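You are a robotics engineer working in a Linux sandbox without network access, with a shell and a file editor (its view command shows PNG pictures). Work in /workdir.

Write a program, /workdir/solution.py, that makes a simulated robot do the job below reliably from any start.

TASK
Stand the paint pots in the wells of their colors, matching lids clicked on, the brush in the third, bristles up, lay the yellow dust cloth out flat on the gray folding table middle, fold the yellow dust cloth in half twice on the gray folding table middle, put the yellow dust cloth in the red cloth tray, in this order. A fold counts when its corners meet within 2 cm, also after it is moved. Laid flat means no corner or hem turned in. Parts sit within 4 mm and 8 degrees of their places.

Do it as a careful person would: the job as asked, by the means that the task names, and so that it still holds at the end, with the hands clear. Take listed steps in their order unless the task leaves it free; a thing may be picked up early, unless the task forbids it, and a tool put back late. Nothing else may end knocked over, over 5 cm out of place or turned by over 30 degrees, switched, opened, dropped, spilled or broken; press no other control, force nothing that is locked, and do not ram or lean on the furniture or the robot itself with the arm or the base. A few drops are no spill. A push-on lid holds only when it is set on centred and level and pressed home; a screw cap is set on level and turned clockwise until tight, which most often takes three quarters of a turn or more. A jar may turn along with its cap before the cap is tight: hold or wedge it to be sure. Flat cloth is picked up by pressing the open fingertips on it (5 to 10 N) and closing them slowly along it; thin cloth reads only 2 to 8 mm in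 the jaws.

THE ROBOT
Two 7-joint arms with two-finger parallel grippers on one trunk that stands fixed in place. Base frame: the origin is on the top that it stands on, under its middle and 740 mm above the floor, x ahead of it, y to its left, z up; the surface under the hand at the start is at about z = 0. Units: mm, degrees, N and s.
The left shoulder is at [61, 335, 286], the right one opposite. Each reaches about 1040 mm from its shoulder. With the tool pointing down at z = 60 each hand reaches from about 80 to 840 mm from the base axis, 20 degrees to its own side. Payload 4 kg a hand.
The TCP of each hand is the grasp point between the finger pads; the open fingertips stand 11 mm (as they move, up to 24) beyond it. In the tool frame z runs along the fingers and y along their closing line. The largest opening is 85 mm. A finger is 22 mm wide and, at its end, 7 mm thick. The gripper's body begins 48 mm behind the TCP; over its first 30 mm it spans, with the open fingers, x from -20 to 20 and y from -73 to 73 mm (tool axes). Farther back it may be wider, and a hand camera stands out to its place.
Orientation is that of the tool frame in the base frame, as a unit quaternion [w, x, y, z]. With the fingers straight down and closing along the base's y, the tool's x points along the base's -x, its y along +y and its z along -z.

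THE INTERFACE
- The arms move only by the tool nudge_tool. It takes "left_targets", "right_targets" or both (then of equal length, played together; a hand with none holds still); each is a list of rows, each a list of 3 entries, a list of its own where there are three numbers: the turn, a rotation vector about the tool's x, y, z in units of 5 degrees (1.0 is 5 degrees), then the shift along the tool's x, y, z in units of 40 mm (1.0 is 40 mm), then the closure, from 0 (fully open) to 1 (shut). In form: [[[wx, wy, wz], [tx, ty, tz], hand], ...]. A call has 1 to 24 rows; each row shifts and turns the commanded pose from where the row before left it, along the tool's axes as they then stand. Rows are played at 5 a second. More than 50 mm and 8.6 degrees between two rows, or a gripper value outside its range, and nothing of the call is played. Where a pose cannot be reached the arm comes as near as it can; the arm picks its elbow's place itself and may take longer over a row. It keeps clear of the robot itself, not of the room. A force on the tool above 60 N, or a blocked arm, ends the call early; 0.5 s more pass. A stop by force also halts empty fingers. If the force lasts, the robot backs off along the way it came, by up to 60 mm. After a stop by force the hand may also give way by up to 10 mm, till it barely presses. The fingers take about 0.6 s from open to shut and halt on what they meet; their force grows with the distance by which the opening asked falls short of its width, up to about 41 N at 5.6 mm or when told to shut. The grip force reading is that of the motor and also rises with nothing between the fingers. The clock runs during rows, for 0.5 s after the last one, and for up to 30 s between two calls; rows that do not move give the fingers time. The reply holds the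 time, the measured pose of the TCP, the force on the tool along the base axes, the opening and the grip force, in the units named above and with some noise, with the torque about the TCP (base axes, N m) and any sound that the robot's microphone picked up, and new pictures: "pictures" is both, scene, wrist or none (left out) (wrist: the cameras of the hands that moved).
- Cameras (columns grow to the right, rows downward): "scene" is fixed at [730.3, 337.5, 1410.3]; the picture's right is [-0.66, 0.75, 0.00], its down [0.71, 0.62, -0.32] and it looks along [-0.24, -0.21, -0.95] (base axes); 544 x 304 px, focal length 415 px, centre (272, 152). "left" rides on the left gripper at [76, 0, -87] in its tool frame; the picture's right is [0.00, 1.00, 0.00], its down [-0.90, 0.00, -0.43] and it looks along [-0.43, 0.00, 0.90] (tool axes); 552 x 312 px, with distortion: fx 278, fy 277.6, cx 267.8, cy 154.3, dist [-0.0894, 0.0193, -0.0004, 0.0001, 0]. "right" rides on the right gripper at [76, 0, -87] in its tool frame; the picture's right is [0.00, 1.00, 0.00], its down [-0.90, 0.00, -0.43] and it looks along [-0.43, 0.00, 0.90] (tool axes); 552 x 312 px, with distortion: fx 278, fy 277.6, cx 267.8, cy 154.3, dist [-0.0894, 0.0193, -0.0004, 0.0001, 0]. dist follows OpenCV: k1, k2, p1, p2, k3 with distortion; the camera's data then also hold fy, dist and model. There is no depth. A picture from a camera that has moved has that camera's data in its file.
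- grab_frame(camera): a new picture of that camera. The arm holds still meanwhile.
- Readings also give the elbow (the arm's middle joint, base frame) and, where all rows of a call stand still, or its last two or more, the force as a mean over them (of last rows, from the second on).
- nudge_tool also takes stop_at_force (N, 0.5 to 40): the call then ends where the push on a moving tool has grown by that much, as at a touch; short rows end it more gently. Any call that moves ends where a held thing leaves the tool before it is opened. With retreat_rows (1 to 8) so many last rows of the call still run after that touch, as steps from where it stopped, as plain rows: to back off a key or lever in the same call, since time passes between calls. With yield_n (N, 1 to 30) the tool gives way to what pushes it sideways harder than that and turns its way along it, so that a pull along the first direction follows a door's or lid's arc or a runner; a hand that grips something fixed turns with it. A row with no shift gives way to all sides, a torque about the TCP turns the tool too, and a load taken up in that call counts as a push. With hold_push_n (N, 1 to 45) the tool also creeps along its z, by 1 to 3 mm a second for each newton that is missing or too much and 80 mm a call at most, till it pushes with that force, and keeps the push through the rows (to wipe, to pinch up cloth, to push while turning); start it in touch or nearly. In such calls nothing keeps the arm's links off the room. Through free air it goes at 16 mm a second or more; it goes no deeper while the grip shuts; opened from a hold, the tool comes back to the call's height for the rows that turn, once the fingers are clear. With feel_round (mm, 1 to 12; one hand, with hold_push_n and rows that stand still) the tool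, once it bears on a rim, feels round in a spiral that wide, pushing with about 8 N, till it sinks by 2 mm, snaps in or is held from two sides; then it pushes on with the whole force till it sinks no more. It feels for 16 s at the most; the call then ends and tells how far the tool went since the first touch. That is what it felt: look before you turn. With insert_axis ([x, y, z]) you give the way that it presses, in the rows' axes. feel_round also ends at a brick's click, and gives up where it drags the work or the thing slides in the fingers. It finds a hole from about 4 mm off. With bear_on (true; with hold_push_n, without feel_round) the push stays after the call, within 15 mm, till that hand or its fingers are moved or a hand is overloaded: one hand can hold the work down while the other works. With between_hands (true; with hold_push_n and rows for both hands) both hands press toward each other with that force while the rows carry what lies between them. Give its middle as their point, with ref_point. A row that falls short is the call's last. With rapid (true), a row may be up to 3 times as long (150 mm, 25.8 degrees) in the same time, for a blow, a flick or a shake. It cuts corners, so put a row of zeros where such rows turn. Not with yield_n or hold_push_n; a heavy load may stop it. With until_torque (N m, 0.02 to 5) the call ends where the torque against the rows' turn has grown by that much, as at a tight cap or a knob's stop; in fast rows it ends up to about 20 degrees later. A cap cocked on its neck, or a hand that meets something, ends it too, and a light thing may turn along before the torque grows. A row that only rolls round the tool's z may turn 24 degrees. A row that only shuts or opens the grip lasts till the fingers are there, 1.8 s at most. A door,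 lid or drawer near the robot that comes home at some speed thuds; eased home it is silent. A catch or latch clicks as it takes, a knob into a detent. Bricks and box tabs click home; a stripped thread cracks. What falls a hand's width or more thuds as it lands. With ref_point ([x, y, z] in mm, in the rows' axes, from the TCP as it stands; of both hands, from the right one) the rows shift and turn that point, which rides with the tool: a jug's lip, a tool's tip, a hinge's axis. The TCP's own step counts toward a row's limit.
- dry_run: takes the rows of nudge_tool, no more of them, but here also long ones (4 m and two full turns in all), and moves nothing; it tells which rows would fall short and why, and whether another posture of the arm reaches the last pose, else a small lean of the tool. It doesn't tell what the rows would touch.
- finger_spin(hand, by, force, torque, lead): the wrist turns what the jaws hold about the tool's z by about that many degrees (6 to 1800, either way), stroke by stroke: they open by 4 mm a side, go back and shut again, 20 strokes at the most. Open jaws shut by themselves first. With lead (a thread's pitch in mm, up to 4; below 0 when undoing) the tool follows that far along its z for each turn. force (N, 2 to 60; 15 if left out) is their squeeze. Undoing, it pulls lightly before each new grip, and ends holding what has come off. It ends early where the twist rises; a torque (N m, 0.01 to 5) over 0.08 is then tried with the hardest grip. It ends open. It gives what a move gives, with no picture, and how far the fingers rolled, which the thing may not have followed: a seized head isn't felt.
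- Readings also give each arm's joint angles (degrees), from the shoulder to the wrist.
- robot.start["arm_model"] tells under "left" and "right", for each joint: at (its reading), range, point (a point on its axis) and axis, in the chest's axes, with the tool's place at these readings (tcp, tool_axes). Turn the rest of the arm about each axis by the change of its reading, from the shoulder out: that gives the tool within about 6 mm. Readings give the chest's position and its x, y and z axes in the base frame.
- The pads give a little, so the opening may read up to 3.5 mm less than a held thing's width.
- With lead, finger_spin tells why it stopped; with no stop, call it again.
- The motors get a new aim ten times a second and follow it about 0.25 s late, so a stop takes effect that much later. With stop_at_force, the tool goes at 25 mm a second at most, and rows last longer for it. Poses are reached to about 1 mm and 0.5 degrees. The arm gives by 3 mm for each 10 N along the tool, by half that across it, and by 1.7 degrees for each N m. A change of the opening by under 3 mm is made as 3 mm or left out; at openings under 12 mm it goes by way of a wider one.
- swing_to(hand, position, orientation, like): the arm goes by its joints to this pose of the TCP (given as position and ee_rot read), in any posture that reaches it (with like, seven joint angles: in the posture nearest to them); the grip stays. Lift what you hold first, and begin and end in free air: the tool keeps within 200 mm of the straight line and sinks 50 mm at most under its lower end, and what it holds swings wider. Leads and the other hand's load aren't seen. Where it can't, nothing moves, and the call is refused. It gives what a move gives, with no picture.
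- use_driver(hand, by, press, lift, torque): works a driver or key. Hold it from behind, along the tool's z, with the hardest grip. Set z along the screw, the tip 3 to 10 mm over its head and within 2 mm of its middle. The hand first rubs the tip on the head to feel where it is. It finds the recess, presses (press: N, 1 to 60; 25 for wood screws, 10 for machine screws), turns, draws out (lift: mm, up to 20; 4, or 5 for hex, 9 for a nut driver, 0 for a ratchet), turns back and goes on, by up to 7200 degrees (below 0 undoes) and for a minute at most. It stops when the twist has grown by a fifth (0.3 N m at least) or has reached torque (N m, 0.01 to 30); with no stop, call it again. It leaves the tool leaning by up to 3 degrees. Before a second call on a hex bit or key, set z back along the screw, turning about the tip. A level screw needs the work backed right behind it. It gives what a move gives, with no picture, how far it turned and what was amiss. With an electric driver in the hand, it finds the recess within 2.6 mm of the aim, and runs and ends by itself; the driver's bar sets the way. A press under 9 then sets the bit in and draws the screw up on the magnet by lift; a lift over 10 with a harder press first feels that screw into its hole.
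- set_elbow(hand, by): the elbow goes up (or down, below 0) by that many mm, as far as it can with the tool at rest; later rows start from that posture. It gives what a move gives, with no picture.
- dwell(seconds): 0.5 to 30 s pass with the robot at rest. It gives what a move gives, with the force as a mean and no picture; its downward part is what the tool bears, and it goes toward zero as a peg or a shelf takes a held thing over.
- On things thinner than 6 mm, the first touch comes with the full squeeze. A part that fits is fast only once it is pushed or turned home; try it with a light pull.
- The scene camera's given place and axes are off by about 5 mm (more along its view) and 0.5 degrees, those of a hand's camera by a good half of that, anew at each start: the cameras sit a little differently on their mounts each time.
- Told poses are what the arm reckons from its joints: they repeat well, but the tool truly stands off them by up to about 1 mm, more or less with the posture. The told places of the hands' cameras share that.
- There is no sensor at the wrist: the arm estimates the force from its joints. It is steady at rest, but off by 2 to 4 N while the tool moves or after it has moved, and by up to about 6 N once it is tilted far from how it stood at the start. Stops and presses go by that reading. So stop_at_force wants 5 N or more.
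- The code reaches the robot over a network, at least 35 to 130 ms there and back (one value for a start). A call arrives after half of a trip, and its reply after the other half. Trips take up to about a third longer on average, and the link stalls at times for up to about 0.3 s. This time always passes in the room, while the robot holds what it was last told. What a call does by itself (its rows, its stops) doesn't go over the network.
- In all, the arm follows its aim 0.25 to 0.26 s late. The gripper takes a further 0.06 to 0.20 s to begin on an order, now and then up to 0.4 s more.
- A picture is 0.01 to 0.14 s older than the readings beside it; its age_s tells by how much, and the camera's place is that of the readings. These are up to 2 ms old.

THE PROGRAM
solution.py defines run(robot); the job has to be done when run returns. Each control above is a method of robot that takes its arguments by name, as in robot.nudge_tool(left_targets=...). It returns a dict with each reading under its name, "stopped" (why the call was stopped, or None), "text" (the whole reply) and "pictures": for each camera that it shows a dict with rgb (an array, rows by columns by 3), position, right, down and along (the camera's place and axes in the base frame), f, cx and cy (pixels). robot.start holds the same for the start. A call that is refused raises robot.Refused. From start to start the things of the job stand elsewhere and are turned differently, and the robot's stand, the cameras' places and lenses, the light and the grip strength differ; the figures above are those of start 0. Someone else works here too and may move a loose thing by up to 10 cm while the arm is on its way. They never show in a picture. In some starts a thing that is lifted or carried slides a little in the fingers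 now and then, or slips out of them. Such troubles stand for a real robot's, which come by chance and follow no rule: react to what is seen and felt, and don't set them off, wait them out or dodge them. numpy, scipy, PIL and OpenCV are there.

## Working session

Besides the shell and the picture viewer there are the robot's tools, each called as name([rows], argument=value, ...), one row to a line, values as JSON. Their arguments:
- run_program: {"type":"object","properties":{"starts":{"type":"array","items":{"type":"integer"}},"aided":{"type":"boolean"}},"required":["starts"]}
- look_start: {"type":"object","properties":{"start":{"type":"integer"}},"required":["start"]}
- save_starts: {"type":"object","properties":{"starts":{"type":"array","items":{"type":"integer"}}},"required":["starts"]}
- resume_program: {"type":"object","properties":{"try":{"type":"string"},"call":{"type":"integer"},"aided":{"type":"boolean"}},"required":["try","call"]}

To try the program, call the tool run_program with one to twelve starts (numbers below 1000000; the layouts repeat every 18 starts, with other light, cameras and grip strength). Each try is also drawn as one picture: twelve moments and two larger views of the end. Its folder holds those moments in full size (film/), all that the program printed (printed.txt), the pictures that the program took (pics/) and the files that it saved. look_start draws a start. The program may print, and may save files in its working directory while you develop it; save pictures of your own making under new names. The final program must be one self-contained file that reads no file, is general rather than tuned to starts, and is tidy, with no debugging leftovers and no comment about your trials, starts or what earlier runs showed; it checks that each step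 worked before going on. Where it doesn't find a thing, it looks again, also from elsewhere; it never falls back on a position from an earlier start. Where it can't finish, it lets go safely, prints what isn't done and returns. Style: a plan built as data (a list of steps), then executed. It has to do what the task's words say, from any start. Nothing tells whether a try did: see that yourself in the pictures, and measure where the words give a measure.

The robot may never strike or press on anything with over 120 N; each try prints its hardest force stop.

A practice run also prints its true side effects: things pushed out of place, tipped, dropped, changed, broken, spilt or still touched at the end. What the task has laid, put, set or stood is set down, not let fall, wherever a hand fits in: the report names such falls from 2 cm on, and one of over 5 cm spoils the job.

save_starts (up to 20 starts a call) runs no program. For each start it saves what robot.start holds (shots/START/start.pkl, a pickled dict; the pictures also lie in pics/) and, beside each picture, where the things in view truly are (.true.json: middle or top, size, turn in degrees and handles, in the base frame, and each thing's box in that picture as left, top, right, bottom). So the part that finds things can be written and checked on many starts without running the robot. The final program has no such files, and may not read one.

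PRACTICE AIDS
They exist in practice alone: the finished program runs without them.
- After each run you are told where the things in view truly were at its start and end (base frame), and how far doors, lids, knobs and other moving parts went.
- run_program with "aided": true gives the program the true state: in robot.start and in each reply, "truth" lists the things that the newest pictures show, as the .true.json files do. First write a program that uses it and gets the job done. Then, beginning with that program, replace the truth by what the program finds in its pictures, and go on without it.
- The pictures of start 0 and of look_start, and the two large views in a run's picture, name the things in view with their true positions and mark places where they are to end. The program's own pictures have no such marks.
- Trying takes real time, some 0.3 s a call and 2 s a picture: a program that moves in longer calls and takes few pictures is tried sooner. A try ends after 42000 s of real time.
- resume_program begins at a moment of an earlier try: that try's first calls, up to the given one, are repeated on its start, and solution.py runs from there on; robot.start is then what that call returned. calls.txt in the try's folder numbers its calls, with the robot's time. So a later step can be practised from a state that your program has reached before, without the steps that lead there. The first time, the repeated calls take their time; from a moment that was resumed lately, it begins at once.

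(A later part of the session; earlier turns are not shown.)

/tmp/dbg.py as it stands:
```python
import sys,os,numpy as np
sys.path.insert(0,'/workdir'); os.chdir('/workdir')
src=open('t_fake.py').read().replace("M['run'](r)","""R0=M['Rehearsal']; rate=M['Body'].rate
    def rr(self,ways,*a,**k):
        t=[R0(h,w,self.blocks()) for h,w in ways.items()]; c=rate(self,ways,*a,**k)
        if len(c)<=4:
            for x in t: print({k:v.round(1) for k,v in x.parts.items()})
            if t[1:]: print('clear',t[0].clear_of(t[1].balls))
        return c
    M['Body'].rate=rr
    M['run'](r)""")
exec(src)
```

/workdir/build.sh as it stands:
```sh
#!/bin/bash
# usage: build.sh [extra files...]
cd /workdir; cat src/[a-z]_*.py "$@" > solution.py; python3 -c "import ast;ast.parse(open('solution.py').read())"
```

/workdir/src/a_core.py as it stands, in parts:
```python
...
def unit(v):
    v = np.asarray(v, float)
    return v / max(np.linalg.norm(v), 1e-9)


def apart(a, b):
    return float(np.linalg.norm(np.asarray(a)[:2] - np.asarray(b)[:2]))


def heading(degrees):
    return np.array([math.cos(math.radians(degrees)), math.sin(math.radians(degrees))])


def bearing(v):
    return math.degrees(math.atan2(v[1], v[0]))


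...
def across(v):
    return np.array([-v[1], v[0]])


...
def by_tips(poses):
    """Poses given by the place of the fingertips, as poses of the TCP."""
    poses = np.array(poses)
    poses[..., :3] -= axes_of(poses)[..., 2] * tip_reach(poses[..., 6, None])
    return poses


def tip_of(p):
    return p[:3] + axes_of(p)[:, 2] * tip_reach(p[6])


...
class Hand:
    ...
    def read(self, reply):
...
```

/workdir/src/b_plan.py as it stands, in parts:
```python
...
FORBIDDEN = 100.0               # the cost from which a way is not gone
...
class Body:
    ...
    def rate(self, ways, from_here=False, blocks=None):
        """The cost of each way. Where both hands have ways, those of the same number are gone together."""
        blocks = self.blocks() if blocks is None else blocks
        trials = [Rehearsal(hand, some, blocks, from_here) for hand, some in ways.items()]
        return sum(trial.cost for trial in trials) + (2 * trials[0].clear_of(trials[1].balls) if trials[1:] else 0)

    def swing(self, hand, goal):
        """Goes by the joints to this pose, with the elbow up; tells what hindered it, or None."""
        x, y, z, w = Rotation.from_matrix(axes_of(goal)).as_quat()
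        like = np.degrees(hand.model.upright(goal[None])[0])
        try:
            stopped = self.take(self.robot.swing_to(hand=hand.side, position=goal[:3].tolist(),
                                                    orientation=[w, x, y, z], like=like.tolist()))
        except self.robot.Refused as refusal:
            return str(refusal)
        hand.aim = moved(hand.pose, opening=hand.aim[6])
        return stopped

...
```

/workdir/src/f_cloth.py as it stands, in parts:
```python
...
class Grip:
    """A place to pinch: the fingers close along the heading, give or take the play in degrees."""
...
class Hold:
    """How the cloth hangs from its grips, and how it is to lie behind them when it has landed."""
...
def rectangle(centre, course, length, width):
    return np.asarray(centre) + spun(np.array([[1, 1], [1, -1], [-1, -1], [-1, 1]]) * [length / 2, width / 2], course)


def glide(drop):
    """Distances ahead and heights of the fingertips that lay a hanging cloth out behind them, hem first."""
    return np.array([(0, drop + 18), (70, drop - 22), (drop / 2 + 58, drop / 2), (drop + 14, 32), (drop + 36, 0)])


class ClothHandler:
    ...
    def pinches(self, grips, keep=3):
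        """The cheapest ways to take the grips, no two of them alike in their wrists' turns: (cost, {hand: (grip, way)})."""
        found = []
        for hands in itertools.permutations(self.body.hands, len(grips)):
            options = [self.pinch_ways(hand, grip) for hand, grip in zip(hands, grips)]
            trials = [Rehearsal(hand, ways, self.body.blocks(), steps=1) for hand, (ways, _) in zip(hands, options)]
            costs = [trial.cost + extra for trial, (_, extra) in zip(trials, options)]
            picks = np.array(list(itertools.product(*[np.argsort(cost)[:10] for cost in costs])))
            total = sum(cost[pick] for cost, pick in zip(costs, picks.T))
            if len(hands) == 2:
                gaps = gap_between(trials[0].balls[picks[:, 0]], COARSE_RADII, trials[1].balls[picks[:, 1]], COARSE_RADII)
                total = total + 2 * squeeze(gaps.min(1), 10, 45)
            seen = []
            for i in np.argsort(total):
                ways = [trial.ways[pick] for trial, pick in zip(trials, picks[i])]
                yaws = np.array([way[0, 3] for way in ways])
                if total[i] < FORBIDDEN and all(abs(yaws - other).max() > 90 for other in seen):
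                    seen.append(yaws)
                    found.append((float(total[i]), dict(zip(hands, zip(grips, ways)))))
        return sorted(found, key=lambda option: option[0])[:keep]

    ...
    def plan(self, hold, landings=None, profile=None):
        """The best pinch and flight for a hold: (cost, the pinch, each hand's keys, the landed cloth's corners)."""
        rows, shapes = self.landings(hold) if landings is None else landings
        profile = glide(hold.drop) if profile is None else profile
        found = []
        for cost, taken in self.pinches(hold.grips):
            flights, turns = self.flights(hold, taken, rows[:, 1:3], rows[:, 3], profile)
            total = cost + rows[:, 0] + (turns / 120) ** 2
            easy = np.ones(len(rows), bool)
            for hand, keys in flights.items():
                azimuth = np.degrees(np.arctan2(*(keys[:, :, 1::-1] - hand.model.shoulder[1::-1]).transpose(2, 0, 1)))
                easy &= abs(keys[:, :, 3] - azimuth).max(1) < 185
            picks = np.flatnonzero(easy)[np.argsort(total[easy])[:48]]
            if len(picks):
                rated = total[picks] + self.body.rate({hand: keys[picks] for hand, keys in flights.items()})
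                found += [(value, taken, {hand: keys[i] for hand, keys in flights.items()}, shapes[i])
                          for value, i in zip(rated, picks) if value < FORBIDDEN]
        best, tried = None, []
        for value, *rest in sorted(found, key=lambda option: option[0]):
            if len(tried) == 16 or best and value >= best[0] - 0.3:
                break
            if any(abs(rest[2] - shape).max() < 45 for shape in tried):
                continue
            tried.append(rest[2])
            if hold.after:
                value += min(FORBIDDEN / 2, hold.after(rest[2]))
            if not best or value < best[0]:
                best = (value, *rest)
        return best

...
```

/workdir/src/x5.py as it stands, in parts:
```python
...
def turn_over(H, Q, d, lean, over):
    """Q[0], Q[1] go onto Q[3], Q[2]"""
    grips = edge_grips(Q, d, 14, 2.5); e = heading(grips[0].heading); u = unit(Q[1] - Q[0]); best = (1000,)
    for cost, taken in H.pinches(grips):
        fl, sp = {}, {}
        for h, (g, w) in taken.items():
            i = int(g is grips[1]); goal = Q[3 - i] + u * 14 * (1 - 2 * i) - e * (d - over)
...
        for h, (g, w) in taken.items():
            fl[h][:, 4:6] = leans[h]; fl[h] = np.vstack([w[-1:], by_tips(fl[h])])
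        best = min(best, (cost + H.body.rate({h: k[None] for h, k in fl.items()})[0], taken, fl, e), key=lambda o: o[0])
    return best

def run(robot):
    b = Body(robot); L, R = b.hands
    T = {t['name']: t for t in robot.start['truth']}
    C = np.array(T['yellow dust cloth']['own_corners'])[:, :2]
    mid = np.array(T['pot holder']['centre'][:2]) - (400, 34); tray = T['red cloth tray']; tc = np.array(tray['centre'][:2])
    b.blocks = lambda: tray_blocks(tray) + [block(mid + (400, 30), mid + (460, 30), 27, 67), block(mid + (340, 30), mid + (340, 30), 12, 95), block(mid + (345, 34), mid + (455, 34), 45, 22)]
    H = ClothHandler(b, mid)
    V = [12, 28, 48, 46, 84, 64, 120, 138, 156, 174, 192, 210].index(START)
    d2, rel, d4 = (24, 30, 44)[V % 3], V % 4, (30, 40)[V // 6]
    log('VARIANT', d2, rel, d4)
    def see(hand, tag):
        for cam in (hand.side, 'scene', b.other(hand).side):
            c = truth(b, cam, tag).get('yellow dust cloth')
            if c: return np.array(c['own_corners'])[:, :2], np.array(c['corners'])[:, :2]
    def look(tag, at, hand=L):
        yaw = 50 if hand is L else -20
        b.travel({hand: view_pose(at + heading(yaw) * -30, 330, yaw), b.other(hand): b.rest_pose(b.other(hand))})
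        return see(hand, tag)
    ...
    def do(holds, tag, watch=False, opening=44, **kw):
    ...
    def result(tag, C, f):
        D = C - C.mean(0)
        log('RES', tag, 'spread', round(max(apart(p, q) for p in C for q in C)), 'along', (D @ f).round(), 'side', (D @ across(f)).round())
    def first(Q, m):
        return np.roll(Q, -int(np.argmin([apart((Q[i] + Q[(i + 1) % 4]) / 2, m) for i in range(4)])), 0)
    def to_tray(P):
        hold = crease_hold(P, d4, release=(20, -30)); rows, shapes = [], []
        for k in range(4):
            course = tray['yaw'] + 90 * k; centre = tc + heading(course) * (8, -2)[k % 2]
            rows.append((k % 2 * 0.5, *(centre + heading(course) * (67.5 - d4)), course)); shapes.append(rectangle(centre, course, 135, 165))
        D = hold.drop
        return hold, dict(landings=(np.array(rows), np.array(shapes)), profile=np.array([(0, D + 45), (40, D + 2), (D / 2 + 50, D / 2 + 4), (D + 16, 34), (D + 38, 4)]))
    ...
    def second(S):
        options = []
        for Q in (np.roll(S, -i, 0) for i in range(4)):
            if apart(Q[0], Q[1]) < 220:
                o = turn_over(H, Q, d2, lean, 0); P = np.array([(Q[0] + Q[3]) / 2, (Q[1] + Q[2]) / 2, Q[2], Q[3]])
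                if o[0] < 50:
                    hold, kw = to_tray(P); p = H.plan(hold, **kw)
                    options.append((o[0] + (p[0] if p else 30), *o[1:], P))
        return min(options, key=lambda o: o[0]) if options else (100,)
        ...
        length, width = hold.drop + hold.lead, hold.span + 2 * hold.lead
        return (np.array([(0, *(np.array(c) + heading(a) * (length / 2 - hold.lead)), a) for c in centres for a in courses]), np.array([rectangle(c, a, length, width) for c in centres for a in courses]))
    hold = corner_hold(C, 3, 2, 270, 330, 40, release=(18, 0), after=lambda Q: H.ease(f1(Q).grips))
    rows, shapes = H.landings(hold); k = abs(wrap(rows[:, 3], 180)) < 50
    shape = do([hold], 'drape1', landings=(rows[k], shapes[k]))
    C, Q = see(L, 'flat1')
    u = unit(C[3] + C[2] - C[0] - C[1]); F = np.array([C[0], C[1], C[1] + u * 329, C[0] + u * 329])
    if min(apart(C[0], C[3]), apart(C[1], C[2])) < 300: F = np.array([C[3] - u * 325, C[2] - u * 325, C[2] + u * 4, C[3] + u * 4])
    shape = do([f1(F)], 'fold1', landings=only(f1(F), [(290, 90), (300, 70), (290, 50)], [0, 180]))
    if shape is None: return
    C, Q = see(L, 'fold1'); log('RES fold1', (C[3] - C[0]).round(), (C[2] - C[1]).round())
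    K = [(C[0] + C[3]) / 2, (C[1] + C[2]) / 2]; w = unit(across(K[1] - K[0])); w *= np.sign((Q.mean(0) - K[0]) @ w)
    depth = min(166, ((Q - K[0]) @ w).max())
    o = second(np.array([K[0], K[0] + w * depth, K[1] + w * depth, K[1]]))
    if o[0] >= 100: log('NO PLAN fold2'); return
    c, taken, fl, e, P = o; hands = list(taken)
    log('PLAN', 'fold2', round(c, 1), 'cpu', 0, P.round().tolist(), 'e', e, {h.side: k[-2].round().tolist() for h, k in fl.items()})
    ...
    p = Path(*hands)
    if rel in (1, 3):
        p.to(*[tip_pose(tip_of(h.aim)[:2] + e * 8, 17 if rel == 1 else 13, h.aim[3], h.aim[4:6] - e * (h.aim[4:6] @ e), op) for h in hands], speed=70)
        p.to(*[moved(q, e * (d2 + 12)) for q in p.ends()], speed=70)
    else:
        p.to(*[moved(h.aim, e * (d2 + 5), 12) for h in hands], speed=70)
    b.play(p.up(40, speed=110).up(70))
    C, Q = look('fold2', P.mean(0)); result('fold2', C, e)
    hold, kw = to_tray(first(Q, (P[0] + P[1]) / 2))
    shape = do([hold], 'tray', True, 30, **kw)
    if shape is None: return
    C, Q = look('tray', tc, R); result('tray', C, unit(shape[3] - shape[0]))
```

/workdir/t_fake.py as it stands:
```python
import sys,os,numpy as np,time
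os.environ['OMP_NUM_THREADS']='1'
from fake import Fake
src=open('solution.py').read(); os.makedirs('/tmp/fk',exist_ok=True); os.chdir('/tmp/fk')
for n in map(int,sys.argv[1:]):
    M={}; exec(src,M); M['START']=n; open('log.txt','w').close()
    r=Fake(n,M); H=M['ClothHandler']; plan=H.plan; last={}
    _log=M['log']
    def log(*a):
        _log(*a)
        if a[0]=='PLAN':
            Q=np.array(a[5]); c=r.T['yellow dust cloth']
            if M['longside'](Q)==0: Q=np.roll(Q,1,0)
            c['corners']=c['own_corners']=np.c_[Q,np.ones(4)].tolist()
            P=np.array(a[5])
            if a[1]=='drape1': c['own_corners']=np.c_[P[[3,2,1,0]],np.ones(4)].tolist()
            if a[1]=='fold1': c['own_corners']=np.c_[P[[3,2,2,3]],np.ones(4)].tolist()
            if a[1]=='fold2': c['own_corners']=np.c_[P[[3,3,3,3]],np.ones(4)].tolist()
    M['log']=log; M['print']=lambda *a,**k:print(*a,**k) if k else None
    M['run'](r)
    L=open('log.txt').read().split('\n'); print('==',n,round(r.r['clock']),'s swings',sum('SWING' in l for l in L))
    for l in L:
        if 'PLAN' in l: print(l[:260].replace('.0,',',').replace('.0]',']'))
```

```bash
cd /workdir && python3 /tmp/dbg.py 46 2>&1 | sed 's/array//g' | tail -14 | cut -c1-250;  python3 /tmp/dbg.py 12 2>&1 | sed 's/array//g' | tail -13 | cut -c1-250
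```

```text
{'reach': ([0., 0., 0.]), 'joints': ([121.8,   0. ,   0. ]), 'trunk': ([0., 0., 0.]), 'column': ([0., 0., 0.]), 'things': ([0., 0., 0.]), 'table': ([0., 0., 0.])}
{'reach': ([0., 0., 0.]), 'joints': ([0., 0., 0.]), 'trunk': ([0., 0., 0.]), 'column': ([0., 0., 0.]), 'things': ([0., 0., 0.]), 'table': ([0., 0., 0.])}
clear [  0.1 368.9 345.5]
{'reach': ([0., 0.]), 'joints': ([0.6, 0.1]), 'trunk': ([0., 0.]), 'column': ([0., 0.]), 'things': ([0., 0.]), 'table': ([0., 0.])}
{'reach': ([0., 0.]), 'joints': ([0., 0.]), 'trunk': ([0., 0.]), 'column': ([0., 0.]), 'things': ([0., 0.]), 'table': ([0., 0.])}
clear [161.5 307.3]
{'reach': ([0., 0., 0.]), 'joints': ([0., 0., 0.]), 'trunk': ([0., 0., 0.]), 'column': ([0., 0., 0.]), 'things': ([0., 0., 0.]), 'table': ([0., 0., 0.])}
{'reach': ([0., 0., 0.]), 'joints': ([0., 0., 0.]), 'trunk': ([0., 0., 0.]), 'column': ([0., 0., 0.]), 'things': ([0., 0., 0.]), 'table': ([0., 0., 0.])}
clear [146.  369.6 156.7]
== 46 75 s swings 0
PLAN drape1 0.3 cpu 0 [[458, 82], [268, -108], [42, 118], [232, 308]] out 0.01 {'left': [390, 26, 24, 79, 0, 0, 40], 'right': [208, -15, 24, -26, 0, -0, 40]}
PLAN fold1 31.8 cpu 0 [[368, 183], [368, -83], [212, -83], [212, 183]] out 0.0 {'right': [167, 10, 24, 45, 0, 0, 40], 'left': [340, 183, 24, 45, 0, 0, 40]}
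PLAN fold2 31.5 cpu 0 [[212, 50], [368, 50], [368, -83], [212, -83]] e [ 0. -1.] {'right': [224, -61, 44, 180, 4, 5, 0], 'left': [357, -63, 43, -0, -7, 10, 0]}
NO PLAN tray
{'reach': ([0.]), 'joints': ([0.]), 'trunk': ([0.]), 'column': ([0.]), 'things': ([0.]), 'table': ([0.])}
{'reach': ([0.]), 'joints': ([167.7]), 'trunk': ([0.]), 'column': ([0.]), 'things': ([0.]), 'table': ([0.])}
clear [0.8]
{'reach': ([0.]), 'joints': ([0.]), 'trunk': ([0.]), 'column': ([0.]), 'things': ([0.]), 'table': ([0.])}
{'reach': ([0.]), 'joints': ([0.2]), 'trunk': ([0.]), 'column': ([0.]), 'things': ([0.]), 'table': ([0.])}
clear [160.8]
{'reach': ([0.]), 'joints': ([0.]), 'trunk': ([0.]), 'column': ([0.]), 'things': ([0.]), 'table': ([0.])}
{'reach': ([0.]), 'joints': ([0.7]), 'trunk': ([0.]), 'column': ([0.]), 'things': ([0.]), 'table': ([0.])}
clear [133.8]
== 12 45 s swings 0
PLAN drape1 0.3 cpu 0 [[458, 82], [268, -108], [42, 118], [232, 308]] out 0.01 {'left': [384, 2, 24, 69, 0, 0, 40], 'right': [194, -30, 24, -43, 0, -0, 40]}
PLAN fold1 50.3 cpu 0 [[368, 183], [368, -83], [212, -83], [212, 183]] out 0.0 {'right': [167, 10, 24, 45, 0, 0, 40], 'left': [340, 183, 24, 45, 0, 0, 40]}
NO PLAN fold2
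```

```bash
cd /workdir && python3 - <<'E'
p='src/b_plan.py'; s=open(p).read()
s=s.replace('''    def swing(self, hand, goal):''','''    def polish(self, ways, stiffness, rounds=5, count=36):
        """Searches at random for leans that make these ways easier; the fingertips keep their places.

        For each key, the stiffness is the cost of ten degrees; the first key keeps its lean. Gives the cost and the ways."""
        random = np.random.default_rng(0)
        tips = {hand: np.array([np.r_[tip_of(p), p[3:]] for p in way]) for hand, way in ways.items()}
        places = np.linspace(0, 4, len(stiffness))[:, None]
        blend = np.maximum(0, 1 - abs(places - np.arange(1, 5)))
        blend[1:, 0] = np.maximum(blend[1:, 0], places[1:, 0] < 1)
        best, spread = np.zeros((len(ways), 4, 2)), 9.0
        for _ in range(rounds):
            shape = (count,) + best.shape
            draws = best + spread * (random.normal(size=shape) * 0.6 + random.normal(size=(count, 1, 4, 2)) * 0.7) \\
                * (random.random((count, 1, 4, 1)) < 0.7)
            draws[0] = best
            offsets = np.zeros((count, len(ways), len(stiffness), 7))
            offsets[..., 4:6] = blend @ draws
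            tried = {hand: by_tips(keys + offsets[:, i]) for i, (hand, keys) in enumerate(tips.items())}
            costs = self.rate(tried) + ((offsets / 10) ** 2).sum((1, 3)) @ stiffness
            i = np.argmin(costs)
            best, spread = draws[i], spread * (0.9 if costs[i] > FORBIDDEN else 0.6)
        return float(costs[i]), {hand: keys[i] for hand, keys in tried.items()}

    def swing(self, hand, goal):''')
open(p,'w').write(s)
p='src/f_cloth.py'; s=open(p).read()
s=s.replace('''                          for value, i in zip(rated, picks) if value < FORBIDDEN]
''','''                          for value, i in zip(rated, picks) if value < FORBIDDEN]
                near += [(value, total[i], taken, {hand: keys[i] for hand, keys in flights.items()}, shapes[i])
                         for value, i in zip(rated, picks)]
        if not found:
            for _, cost, taken, flights, shape in sorted(near, key=lambda option: option[0])[:3]:
                value, flights = self.body.polish(flights, np.r_[[0.02] * (len(profile) + 4), 0.1, 0.3])
                found += [(cost + value, taken, flights, shape)] * bool(cost + value < FORBIDDEN)
''').replace("        found = []\n        for cost, taken in self.pinches(hold.grips):","        found, near = [], []\n        for cost, taken in self.pinches(hold.grips):")
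open(p,'w').write(s)
p='src/x5.py'; s=open(p).read()
s=s.replace("""key=lambda o: o[0])
    return best
""","""key=lambda o: o[0])
    if 4 < best[0] < 1000:
        c, fl = H.body.polish(best[2], np.array([0, .02, .02, .02, .02, .05, .2, .1])); best = (c + 1, best[1], fl, e)
    return best
""")
s=s.replace("[(290, 90), (300, 70), (290, 50)], [0, 180]","[(290, 30), (290, 70)], [0]")
s=s.replace("""                if o[0] < 50:
                    hold, kw = to_tray(P); p = H.plan(hold, **kw)
                    options.append((o[0] + (p[0] if p else 30), *o[1:], P))""","""                if o[0] < 50: options.append((o[0] + (o[3][1] > 0) * 2, *o[1:], P))""")
old=s[s.index("    hold, kw = to_tray(first("):]
new='''    P = first(Q, (P[0] + P[1]) / 2)
    if carry == 0:
        hold, kw = to_tray(P); shape = do([hold], 'tray', True, 30, **kw)
        if shape is None: shape = do([hold], 'tray', True, 30)
    else:
        i = int(apart(P[1], C.mean(0)) > apart(P[0], C.mean(0))); P = P if i == 0 else P[[1, 0, 3, 2]]
        inward = bearing(unit(P[1] - P[0]) + unit(P[3] - P[0])); dd = d4 + 8; op = dd + 8
        grip = Grip(P[0] + heading(inward) * (dd - op / 2), inward, op, 0, 5, roll=25, upright=6); chir = np.sign(across(P[1] - P[0]) @ (P[3] - P[0]))
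        hold = Hold([grip], 0, 208 - dd, 0, inward, release=(20, -25)); rows = []
        for k in range(4):
            a = tray['yaw'] + 90 * k; K = tc - heading(a) * 82 - heading(a + 90 * chir) * 68; inw = a + 45 * chir
            rows.append((k % 2 * 1.0, *(K + heading(inw) * dd), inw + 180))
        shape = do([hold], 'tray', True, 30, landings=(np.array(rows), np.array([rectangle(tc + 50 * k, r[3], 100, 100) for k, r in enumerate(rows)])), profile=glide(hold.drop) + (0, 4))
    if shape is None: return
    C, Q = look('tray', tc if carry or shape.mean(0)[0] > 450 else shape.mean(0), R); result('tray', C, unit(shape[3] - shape[0]))
'''
s=s.replace(old,new).replace("log('VARIANT', d2, rel, d4)","carry = (V // 3) % 2; log('VARIANT', d2, rel, d4, carry)")
open(p,'w').write(s)
E
./build.sh src/dev.py src/x5.py && time python3 t_fake.py 12 28 48 46 84 64 120 138 156 174 192 210 | grep -v -E "drape1|fold1" | cut -c1-200
```

```text
== 12 109 s swings 0
PLAN fold2 2.2 cpu 0 [[212, 30], [368, 30], [368, -103], [212, -103]] e [ 0. -1.] {'right': [228, -82, 44, 180, -4, 6, 0], 'left': [361, -87, 42, 0, -16, 20, 0]}
PLAN tray 3.3 cpu 0 [[488, -14], [645, 37], [687, -92], [530, -143]] out 1.0 {'right': [228, 22, 26, 180, 4, -6, 40], 'left': [352, 22, 26, 0, -4, -6, 40]}
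== 28 111 s swings 0
PLAN fold2 3.3 cpu 0 [[212, 30], [368, 30], [368, -103], [212, -103]] e [ 0. -1.] {'right': [227, -76, 44, 180, -3, 8, 0], 'left': [359, -83, 41, 0, -13, 25, 0]}
PLAN tray 1.7 cpu 0 [[493, -74], [658, -63], [667, -198], [503, -209]] out 1.0 {'right': [228, 22, 26, 180, 4, -6, 40], 'left': [352, 22, 26, -0, -4, -6, 40]}
== 48 120 s swings 2
PLAN fold2 3.4 cpu 0 [[212, 30], [368, 30], [368, -103], [212, -103]] e [ 0. -1.] {'left': [224, -74, 38, -180, 5, 39, 0], 'right': [356, -73, 39, 0, -6, 36, 0]}
PLAN tray 3.3 cpu 0 [[488, -14], [645, 37], [687, -92], [530, -143]] out 1.0 {'right': [228, 22, 26, 180, 4, -6, 40], 'left': [352, 22, 26, 0, -4, -6, 40]}
== 46 99 s swings 0
PLAN fold2 1.4 cpu 0 [[212, 30], [368, 30], [368, -103], [212, -103]] e [ 0. -1.] {'right': [225, -80, 44, 180, 3, 2, 0], 'left': [357, -83, 43, 0, -8, 10, 0]}
PLAN tray 0.0 cpu 0 [[575, -63], [651, -129], [585, -205], [509, -139]] out 1.0 {'left': [359, 21, 24, -45, -4, -4, 46]}
== 84 97 s swings 0
PLAN fold2 2.2 cpu 0 [[212, 30], [368, 30], [368, -103], [212, -103]] e [ 0. -1.] {'right': [227, -75, 44, 180, -4, 5, 0], 'left': [360, -81, 42, 0, -15, 19, 0]}
PLAN tray 0.0 cpu 0 [[565, 16], [654, -29], [609, -118], [520, -73]] out 1.0 {'left': [359, 21, 24, -45, -4, -4, 46]}
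== 64 101 s swings 0
PLAN fold2 2.6 cpu 0 [[212, 30], [368, 30], [368, -103], [212, -103]] e [ 0. -1.] {'right': [225, -62, 44, 180, 3, 8, 0], 'left': [357, -69, 42, 0, -8, 25, 0]}
PLAN tray 0.0 cpu 0 [[575, -63], [651, -129], [585, -205], [509, -139]] out 1.0 {'left': [359, 21, 24, -45, -4, -4, 46]}
== 120 110 s swings 0
PLAN fold2 2.2 cpu 0 [[212, 30], [368, 30], [368, -103], [212, -103]] e [ 0. -1.] {'right': [228, -82, 44, 180, -4, 6, 0], 'left': [361, -87, 42, 0, -16, 20, 0]}
PLAN tray 3.0 cpu 0 [[488, -14], [645, 37], [687, -92], [530, -143]] out 1.0 {'right': [229, 17, 24, 180, 4, -5, 50], 'left': [351, 17, 24, 0, -4, -5, 50]}
== 138 110 s swings 0
PLAN fold2 1.5 cpu 0 [[212, 30], [368, 30], [368, -103], [212, -103]] e [ 0. -1.] {'right': [225, -74, 44, 180, 3, 2, 0], 'left': [357, -77, 43, 0, -8, 10, 0]}
PLAN tray 3.0 cpu 0 [[488, -14], [645, 37], [687, -92], [530, -143]] out 1.0 {'right': [229, 17, 24, 180, 4, -5, 50], 'left': [351, 17, 24, 0, -4, -5, 50]}
== 156 121 s swings 2
PLAN fold2 3.4 cpu 0 [[212, 30], [368, 30], [368, -103], [212, -103]] e [ 0. -1.] {'left': [224, -74, 38, -180, 5, 39, 0], 'right': [356, -73, 39, 0, -6, 36, 0]}
PLAN tray 3.0 cpu 0 [[488, -14], [645, 37], [687, -92], [530, -143]] out 1.0 {'right': [229, 17, 24, 180, 4, -5, 50], 'left': [351, 17, 24, 0, -4, -5, 50]}
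== 174 98 s swings 0
PLAN fold2 1.6 cpu 0 [[212, 30], [368, 30], [368, -103], [212, -103]] e [ 0. -1.] {'right': [227, -81, 44, 180, -3, 5, 0], 'left': [361, -86, 42, 0, -16, 18, 0]}
PLAN tray 0.0 cpu 0 [[565, 16], [654, -29], [609, -118], [520, -73]] out 1.0 {'left': [355, 17, 22, -45, -3, -3, 56]}
== 192 98 s swings 0
PLAN fold2 2.2 cpu 0 [[212, 30], [368, 30], [368, -103], [212, -103]] e [ 0. -1.] {'right': [227, -75, 44, 180, -4, 5, 0], 'left': [360, -81, 42, 0, -15, 19, 0]}
PLAN tray 0.0 cpu 0 [[565, 16], [654, -29], [609, -118], [520, -73]] out 1.0 {'left': [355, 17, 22, -45, -3, -3, 56]}
== 210 99 s swings 0
PLAN fold2 1.3 cpu 0 [[212, 30], [368, 30], [368, -103], [212, -103]] e [ 0. -1.] {'right': [224, -61, 44, 180, 4, 5, 0], 'left': [357, -63, 43, 0, -7, 10, 0]}
PLAN tray 0.0 cpu 0 [[565, 16], [654, -29], [609, -118], [520, -73]] out 1.0 {'left': [355, 17, 22, -45, -3, -3, 56]}
real	0m51.420s
user	0m50.401s
sys	0m1.024s
```

```bash
cd /workdir && ls && wc -l src/* solution.py && cat src/x5.py
```

```text
build.sh
close.py
fake.py
mont.py
pics
raw.py
runs
shots
show.py
solution.py
src
start0
t_fake.py
v
   251 src/a_core.py
   300 src/b_plan.py
    40 src/dev.py
   238 src/f_cloth.py
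    94 src/x1.py
    77 src/x2.py
   127 src/x3.py
    85 src/x4.py
   135 src/x5.py
   964 solution.py
  2311 total
def tray_blocks(t):
    P = rectangle(t['centre'][:2], t['yaw'], 220, 190)
    return [block(P[i], P[i - 1], 3, 30) for i in range(4)]

def fold_hold(Q, i, opening, inset, height=2, upright=12, **kw):
    """crease through the middles of sides i and i+2 of the quad"""
    Q = np.roll(Q, -i, 0); a, b = (Q[0] + Q[1]) / 2, (Q[2] + Q[3]) / 2; u = unit(b - a)
    length = (apart(Q[0], Q[1]) + apart(Q[2], Q[3])) / 2
    return Hold([Grip(a + u * inset, bearing(u) + 90, opening, height=height, upright=upright), Grip(b - u * inset, bearing(u) + 90, opening, height=height, upright=upright)],
                apart(a, b) - 2 * inset - 2, length / 2 - opening / 2, inset, **kw)
def longside(Q): return int(apart(Q[1], Q[2]) > apart(Q[0], Q[1]))
def corner_hold(C, i, j, side, other, opening, **kw):
    c = C.mean(0); grips = [Grip(C[k] + unit(unit(C[k-1] - C[k]) + unit(C[(k+1) % 4] - C[k])) * opening / 2, bearing(unit(C[k-1] - C[k]) + unit(C[(k+1) % 4] - C[k])), opening, 20) for k in (i, j)]
    lead = opening / 2 * 0.707
    return Hold(grips, side - 2 * lead - 2, other - lead - opening / 4, lead, bearing(c - (C[i] + C[j]) / 2), **kw)
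def edge_grips(Q, d, inset, height, roll=25):
    """Q[0], Q[1]: the ends of the edge"""
    u = unit(Q[1] - Q[0]); e = across(u); e *= np.sign((Q.mean(0) - Q[0]) @ e); op = d + 10
    return [Grip(p + e * (d - op / 2), bearing(e), op, 0, height, roll=roll, upright=6) for p in (Q[0] + u * inset, Q[1] - u * inset)]
def crease_hold(Q, d, **kw):
    g = edge_grips(Q, d, 18, 5)
    return Hold(g, apart(g[0].xy, g[1].xy) - 1, 135 - d, d, g[0].heading, width=165, **kw)
def turn_over(H, Q, d, lean, over):
    """Q[0], Q[1] go onto Q[3], Q[2]"""
    grips = edge_grips(Q, d, 14, 2.5); e = heading(grips[0].heading); u = unit(Q[1] - Q[0]); best = (1000,)
    for cost, taken in H.pinches(grips):
        fl, sp = {}, {}
        for h, (g, w) in taken.items():
            i = int(g is grips[1]); goal = Q[3 - i] + u * 14 * (1 - 2 * i) - e * (d - over)
            fl[h] = np.array([pose(g.held + (goal - g.held) * f, z, w[-1, 3], opening=0) for f, z in ((.12, 36), (.32, 68), (.55, 80), (.78, 58), (.94, 30), (1, 20), (1.16, 36))])
        leans = easy_leans({h: k[:, :3] for h, k in fl.items()}, np.outer([.15, -.1, -.45, -.8, -1, -1, -1], e * lean))
        for h, (g, w) in taken.items():
            fl[h][:, 4:6] = leans[h]; fl[h] = np.vstack([w[-1:], by_tips(fl[h])])
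        best = min(best, (cost + H.body.rate({h: k[None] for h, k in fl.items()})[0], taken, fl, e), key=lambda o: o[0])
    if 4 < best[0] < 1000:
        c, fl = H.body.polish(best[2], np.array([0, .02, .02, .02, .02, .05, .2, .1])); best = (c + 1, best[1], fl, e)
    return best

def run(robot):
    b = Body(robot); L, R = b.hands
    T = {t['name']: t for t in robot.start['truth']}
    C = np.array(T['yellow dust cloth']['own_corners'])[:, :2]
    mid = np.array(T['pot holder']['centre'][:2]) - (400, 34); tray = T['red cloth tray']; tc = np.array(tray['centre'][:2])
    b.blocks = lambda: tray_blocks(tray) + [block(mid + (400, 30), mid + (460, 30), 27, 67), block(mid + (340, 30), mid + (340, 30), 12, 95), block(mid + (345, 34), mid + (455, 34), 45, 22)]
    H = ClothHandler(b, mid)
    V = [12, 28, 48, 46, 84, 64, 120, 138, 156, 174, 192, 210].index(START)
    d2, rel, d4 = (24, 30, 44)[V % 3], V % 4, (30, 40)[V // 6]
    carry = (V // 3) % 2; log('VARIANT', d2, rel, d4, carry)
    def see(hand, tag):
        for cam in (hand.side, 'scene', b.other(hand).side):
            c = truth(b, cam, tag).get('yellow dust cloth')
            if c: return np.array(c['own_corners'])[:, :2], np.array(c['corners'])[:, :2]
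    def look(tag, at, hand=L):
        yaw = 50 if hand is L else -20
        b.travel({hand: view_pose(at + heading(yaw) * -30, 330, yaw), b.other(hand): b.rest_pose(b.other(hand))})
        return see(hand, tag)
    def take(taken, flights, tag, watch):
        H.pinch(taken, flights, lambda s: [truth(b, h.side, tag + s) for h in taken if watch]); log('GRIP', tag, [h.opening for h in taken])
    def do(holds, tag, watch=False, opening=44, **kw):
        plans = [(p, h) for h in holds for p in [H.plan(h, **kw)] if p]
        if not plans: log('NO PLAN', tag); return None
        (cost, taken, flights, shape), hold = min(plans, key=lambda p: p[0][0])
        log('PLAN', tag, round(cost, 1), 'cpu', 0, shape.round().tolist(), 'out', H.outside(shape).round(2), {h.side: w[-1].round().tolist() for h, (g, w) in taken.items()})
        take(taken, flights, tag, watch)
        H.fly(flights)
        if watch: [truth(b, h.side, tag + 'h') for h in taken]
        H.let_go(list(taken), opening)
        return shape
    def result(tag, C, f):
        D = C - C.mean(0)
        log('RES', tag, 'spread', round(max(apart(p, q) for p in C for q in C)), 'along', (D @ f).round(), 'side', (D @ across(f)).round())
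    def first(Q, m):
        return np.roll(Q, -int(np.argmin([apart((Q[i] + Q[(i + 1) % 4]) / 2, m) for i in range(4)])), 0)
    def to_tray(P):
        hold = crease_hold(P, d4, release=(20, -30)); rows, shapes = [], []
        for k in range(4):
            course = tray['yaw'] + 90 * k; centre = tc + heading(course) * (8, -2)[k % 2]
            rows.append((k % 2 * 0.5, *(centre + heading(course) * (67.5 - d4)), course)); shapes.append(rectangle(centre, course, 135, 165))
        D = hold.drop
        return hold, dict(landings=(np.array(rows), np.array(shapes)), profile=np.array([(0, D + 45), (40, D + 2), (D / 2 + 50, D / 2 + 4), (D + 16, 34), (D + 38, 4)]))
    lean = (40, 25, 40, 10)[rel]
    def second(S):
        options = []
        for Q in (np.roll(S, -i, 0) for i in range(4)):
            if apart(Q[0], Q[1]) < 220:
                o = turn_over(H, Q, d2, lean, 0); P = np.array([(Q[0] + Q[3]) / 2, (Q[1] + Q[2]) / 2, Q[2], Q[3]])
                if o[0] < 50: options.append((o[0] + (o[3][1] > 0) * 2, *o[1:], P))
        return min(options, key=lambda o: o[0]) if options else (100,)
    f1 = lambda Q: fold_hold(Q, longside(Q), 40, 12, release=(18, -35), bias=2, after=lambda Q: second(Q)[0])
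    b.travel({L: b.rest_pose(L), R: b.rest_pose(R)})
    def only(hold, centres, courses):
        length, width = hold.drop + hold.lead, hold.span + 2 * hold.lead
        return (np.array([(0, *(np.array(c) + heading(a) * (length / 2 - hold.lead)), a) for c in centres for a in courses]), np.array([rectangle(c, a, length, width) for c in centres for a in courses]))
    hold = corner_hold(C, 3, 2, 270, 330, 40, release=(18, 0), after=lambda Q: H.ease(f1(Q).grips))
    rows, shapes = H.landings(hold); k = abs(wrap(rows[:, 3], 180)) < 50
    shape = do([hold], 'drape1', landings=(rows[k], shapes[k]))
    C, Q = see(L, 'flat1')
    u = unit(C[3] + C[2] - C[0] - C[1]); F = np.array([C[0], C[1], C[1] + u * 329, C[0] + u * 329])
    if min(apart(C[0], C[3]), apart(C[1], C[2])) < 300: F = np.array([C[3] - u * 325, C[2] - u * 325, C[2] + u * 4, C[3] + u * 4])
    shape = do([f1(F)], 'fold1', landings=only(f1(F), [(290, 30), (290, 70)], [0]))
    if shape is None: return
    C, Q = see(L, 'fold1'); log('RES fold1', (C[3] - C[0]).round(), (C[2] - C[1]).round())
    K = [(C[0] + C[3]) / 2, (C[1] + C[2]) / 2]; w = unit(across(K[1] - K[0])); w *= np.sign((Q.mean(0) - K[0]) @ w)
    depth = min(166, ((Q - K[0]) @ w).max())
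    o = second(np.array([K[0], K[0] + w * depth, K[1] + w * depth, K[1]]))
    if o[0] >= 100: log('NO PLAN fold2'); return
    c, taken, fl, e, P = o; hands = list(taken)
    log('PLAN', 'fold2', round(c, 1), 'cpu', 0, P.round().tolist(), 'e', e, {h.side: k[-2].round().tolist() for h, k in fl.items()})
    take(taken, fl, 'fold2', True)
    b.play(Path(*hands).through([fl[h][1:5] for h in hands], 110).through([fl[h][5:7] for h in hands], 70).wait(1)); [truth(b, h.side, 'fold2h') for h in hands]
    op = (44, 44, 16, 36)[rel]
    b.play(Path(*hands).to(*[moved(h.aim, dz=max(0, (op / 2 + 7) * math.sin(math.radians(abs(h.aim[4:6] @ e))) - 11), opening=op) for h in hands], rows=3).wait(2)); [truth(b, h.side, 'fold2o') for h in hands]
    p = Path(*hands)
    if rel in (1, 3):
        p.to(*[tip_pose(tip_of(h.aim)[:2] + e * 8, 17 if rel == 1 else 13, h.aim[3], h.aim[4:6] - e * (h.aim[4:6] @ e), op) for h in hands], speed=70)
        p.to(*[moved(q, e * (d2 + 12)) for q in p.ends()], speed=70)
    else:
        p.to(*[moved(h.aim, e * (d2 + 5), 12) for h in hands], speed=70)
    b.play(p.up(40, speed=110).up(70))
    C, Q = look('fold2', P.mean(0)); result('fold2', C, e)
    P = first(Q, (P[0] + P[1]) / 2)
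    if carry == 0:
        hold, kw = to_tray(P); shape = do([hold], 'tray', True, 30, **kw)
        if shape is None: shape = do([hold], 'tray', True, 30)
    else:
        i = int(apart(P[1], C.mean(0)) > apart(P[0], C.mean(0))); P = P if i == 0 else P[[1, 0, 3, 2]]
        inward = bearing(unit(P[1] - P[0]) + unit(P[3] - P[0])); dd = d4 + 8; op = dd + 8
        grip = Grip(P[0] + heading(inward) * (dd - op / 2), inward, op, 0, 5, roll=25, upright=6); chir = np.sign(across(P[1] - P[0]) @ (P[3] - P[0]))
        hold = Hold([grip], 0, 208 - dd, 0, inward, release=(20, -25)); rows = []
        for k in range(4):
            a = tray['yaw'] + 90 * k; K = tc - heading(a) * 82 - heading(a + 90 * chir) * 68; inw = a + 45 * chir
            rows.append((k % 2 * 1.0, *(K + heading(inw) * dd), inw + 180))
        shape = do([hold], 'tray', True, 30, landings=(np.array(rows), np.array([rectangle(tc + 50 * k, r[3], 100, 100) for k, r in enumerate(rows)])), profile=glide(hold.drop) + (0, 4))
    if shape is None: return
    C, Q = look('tray', tc if carry or shape.mean(0)[0] > 450 else shape.mean(0), R); result('tray', C, unit(shape[3] - shape[0]))
```

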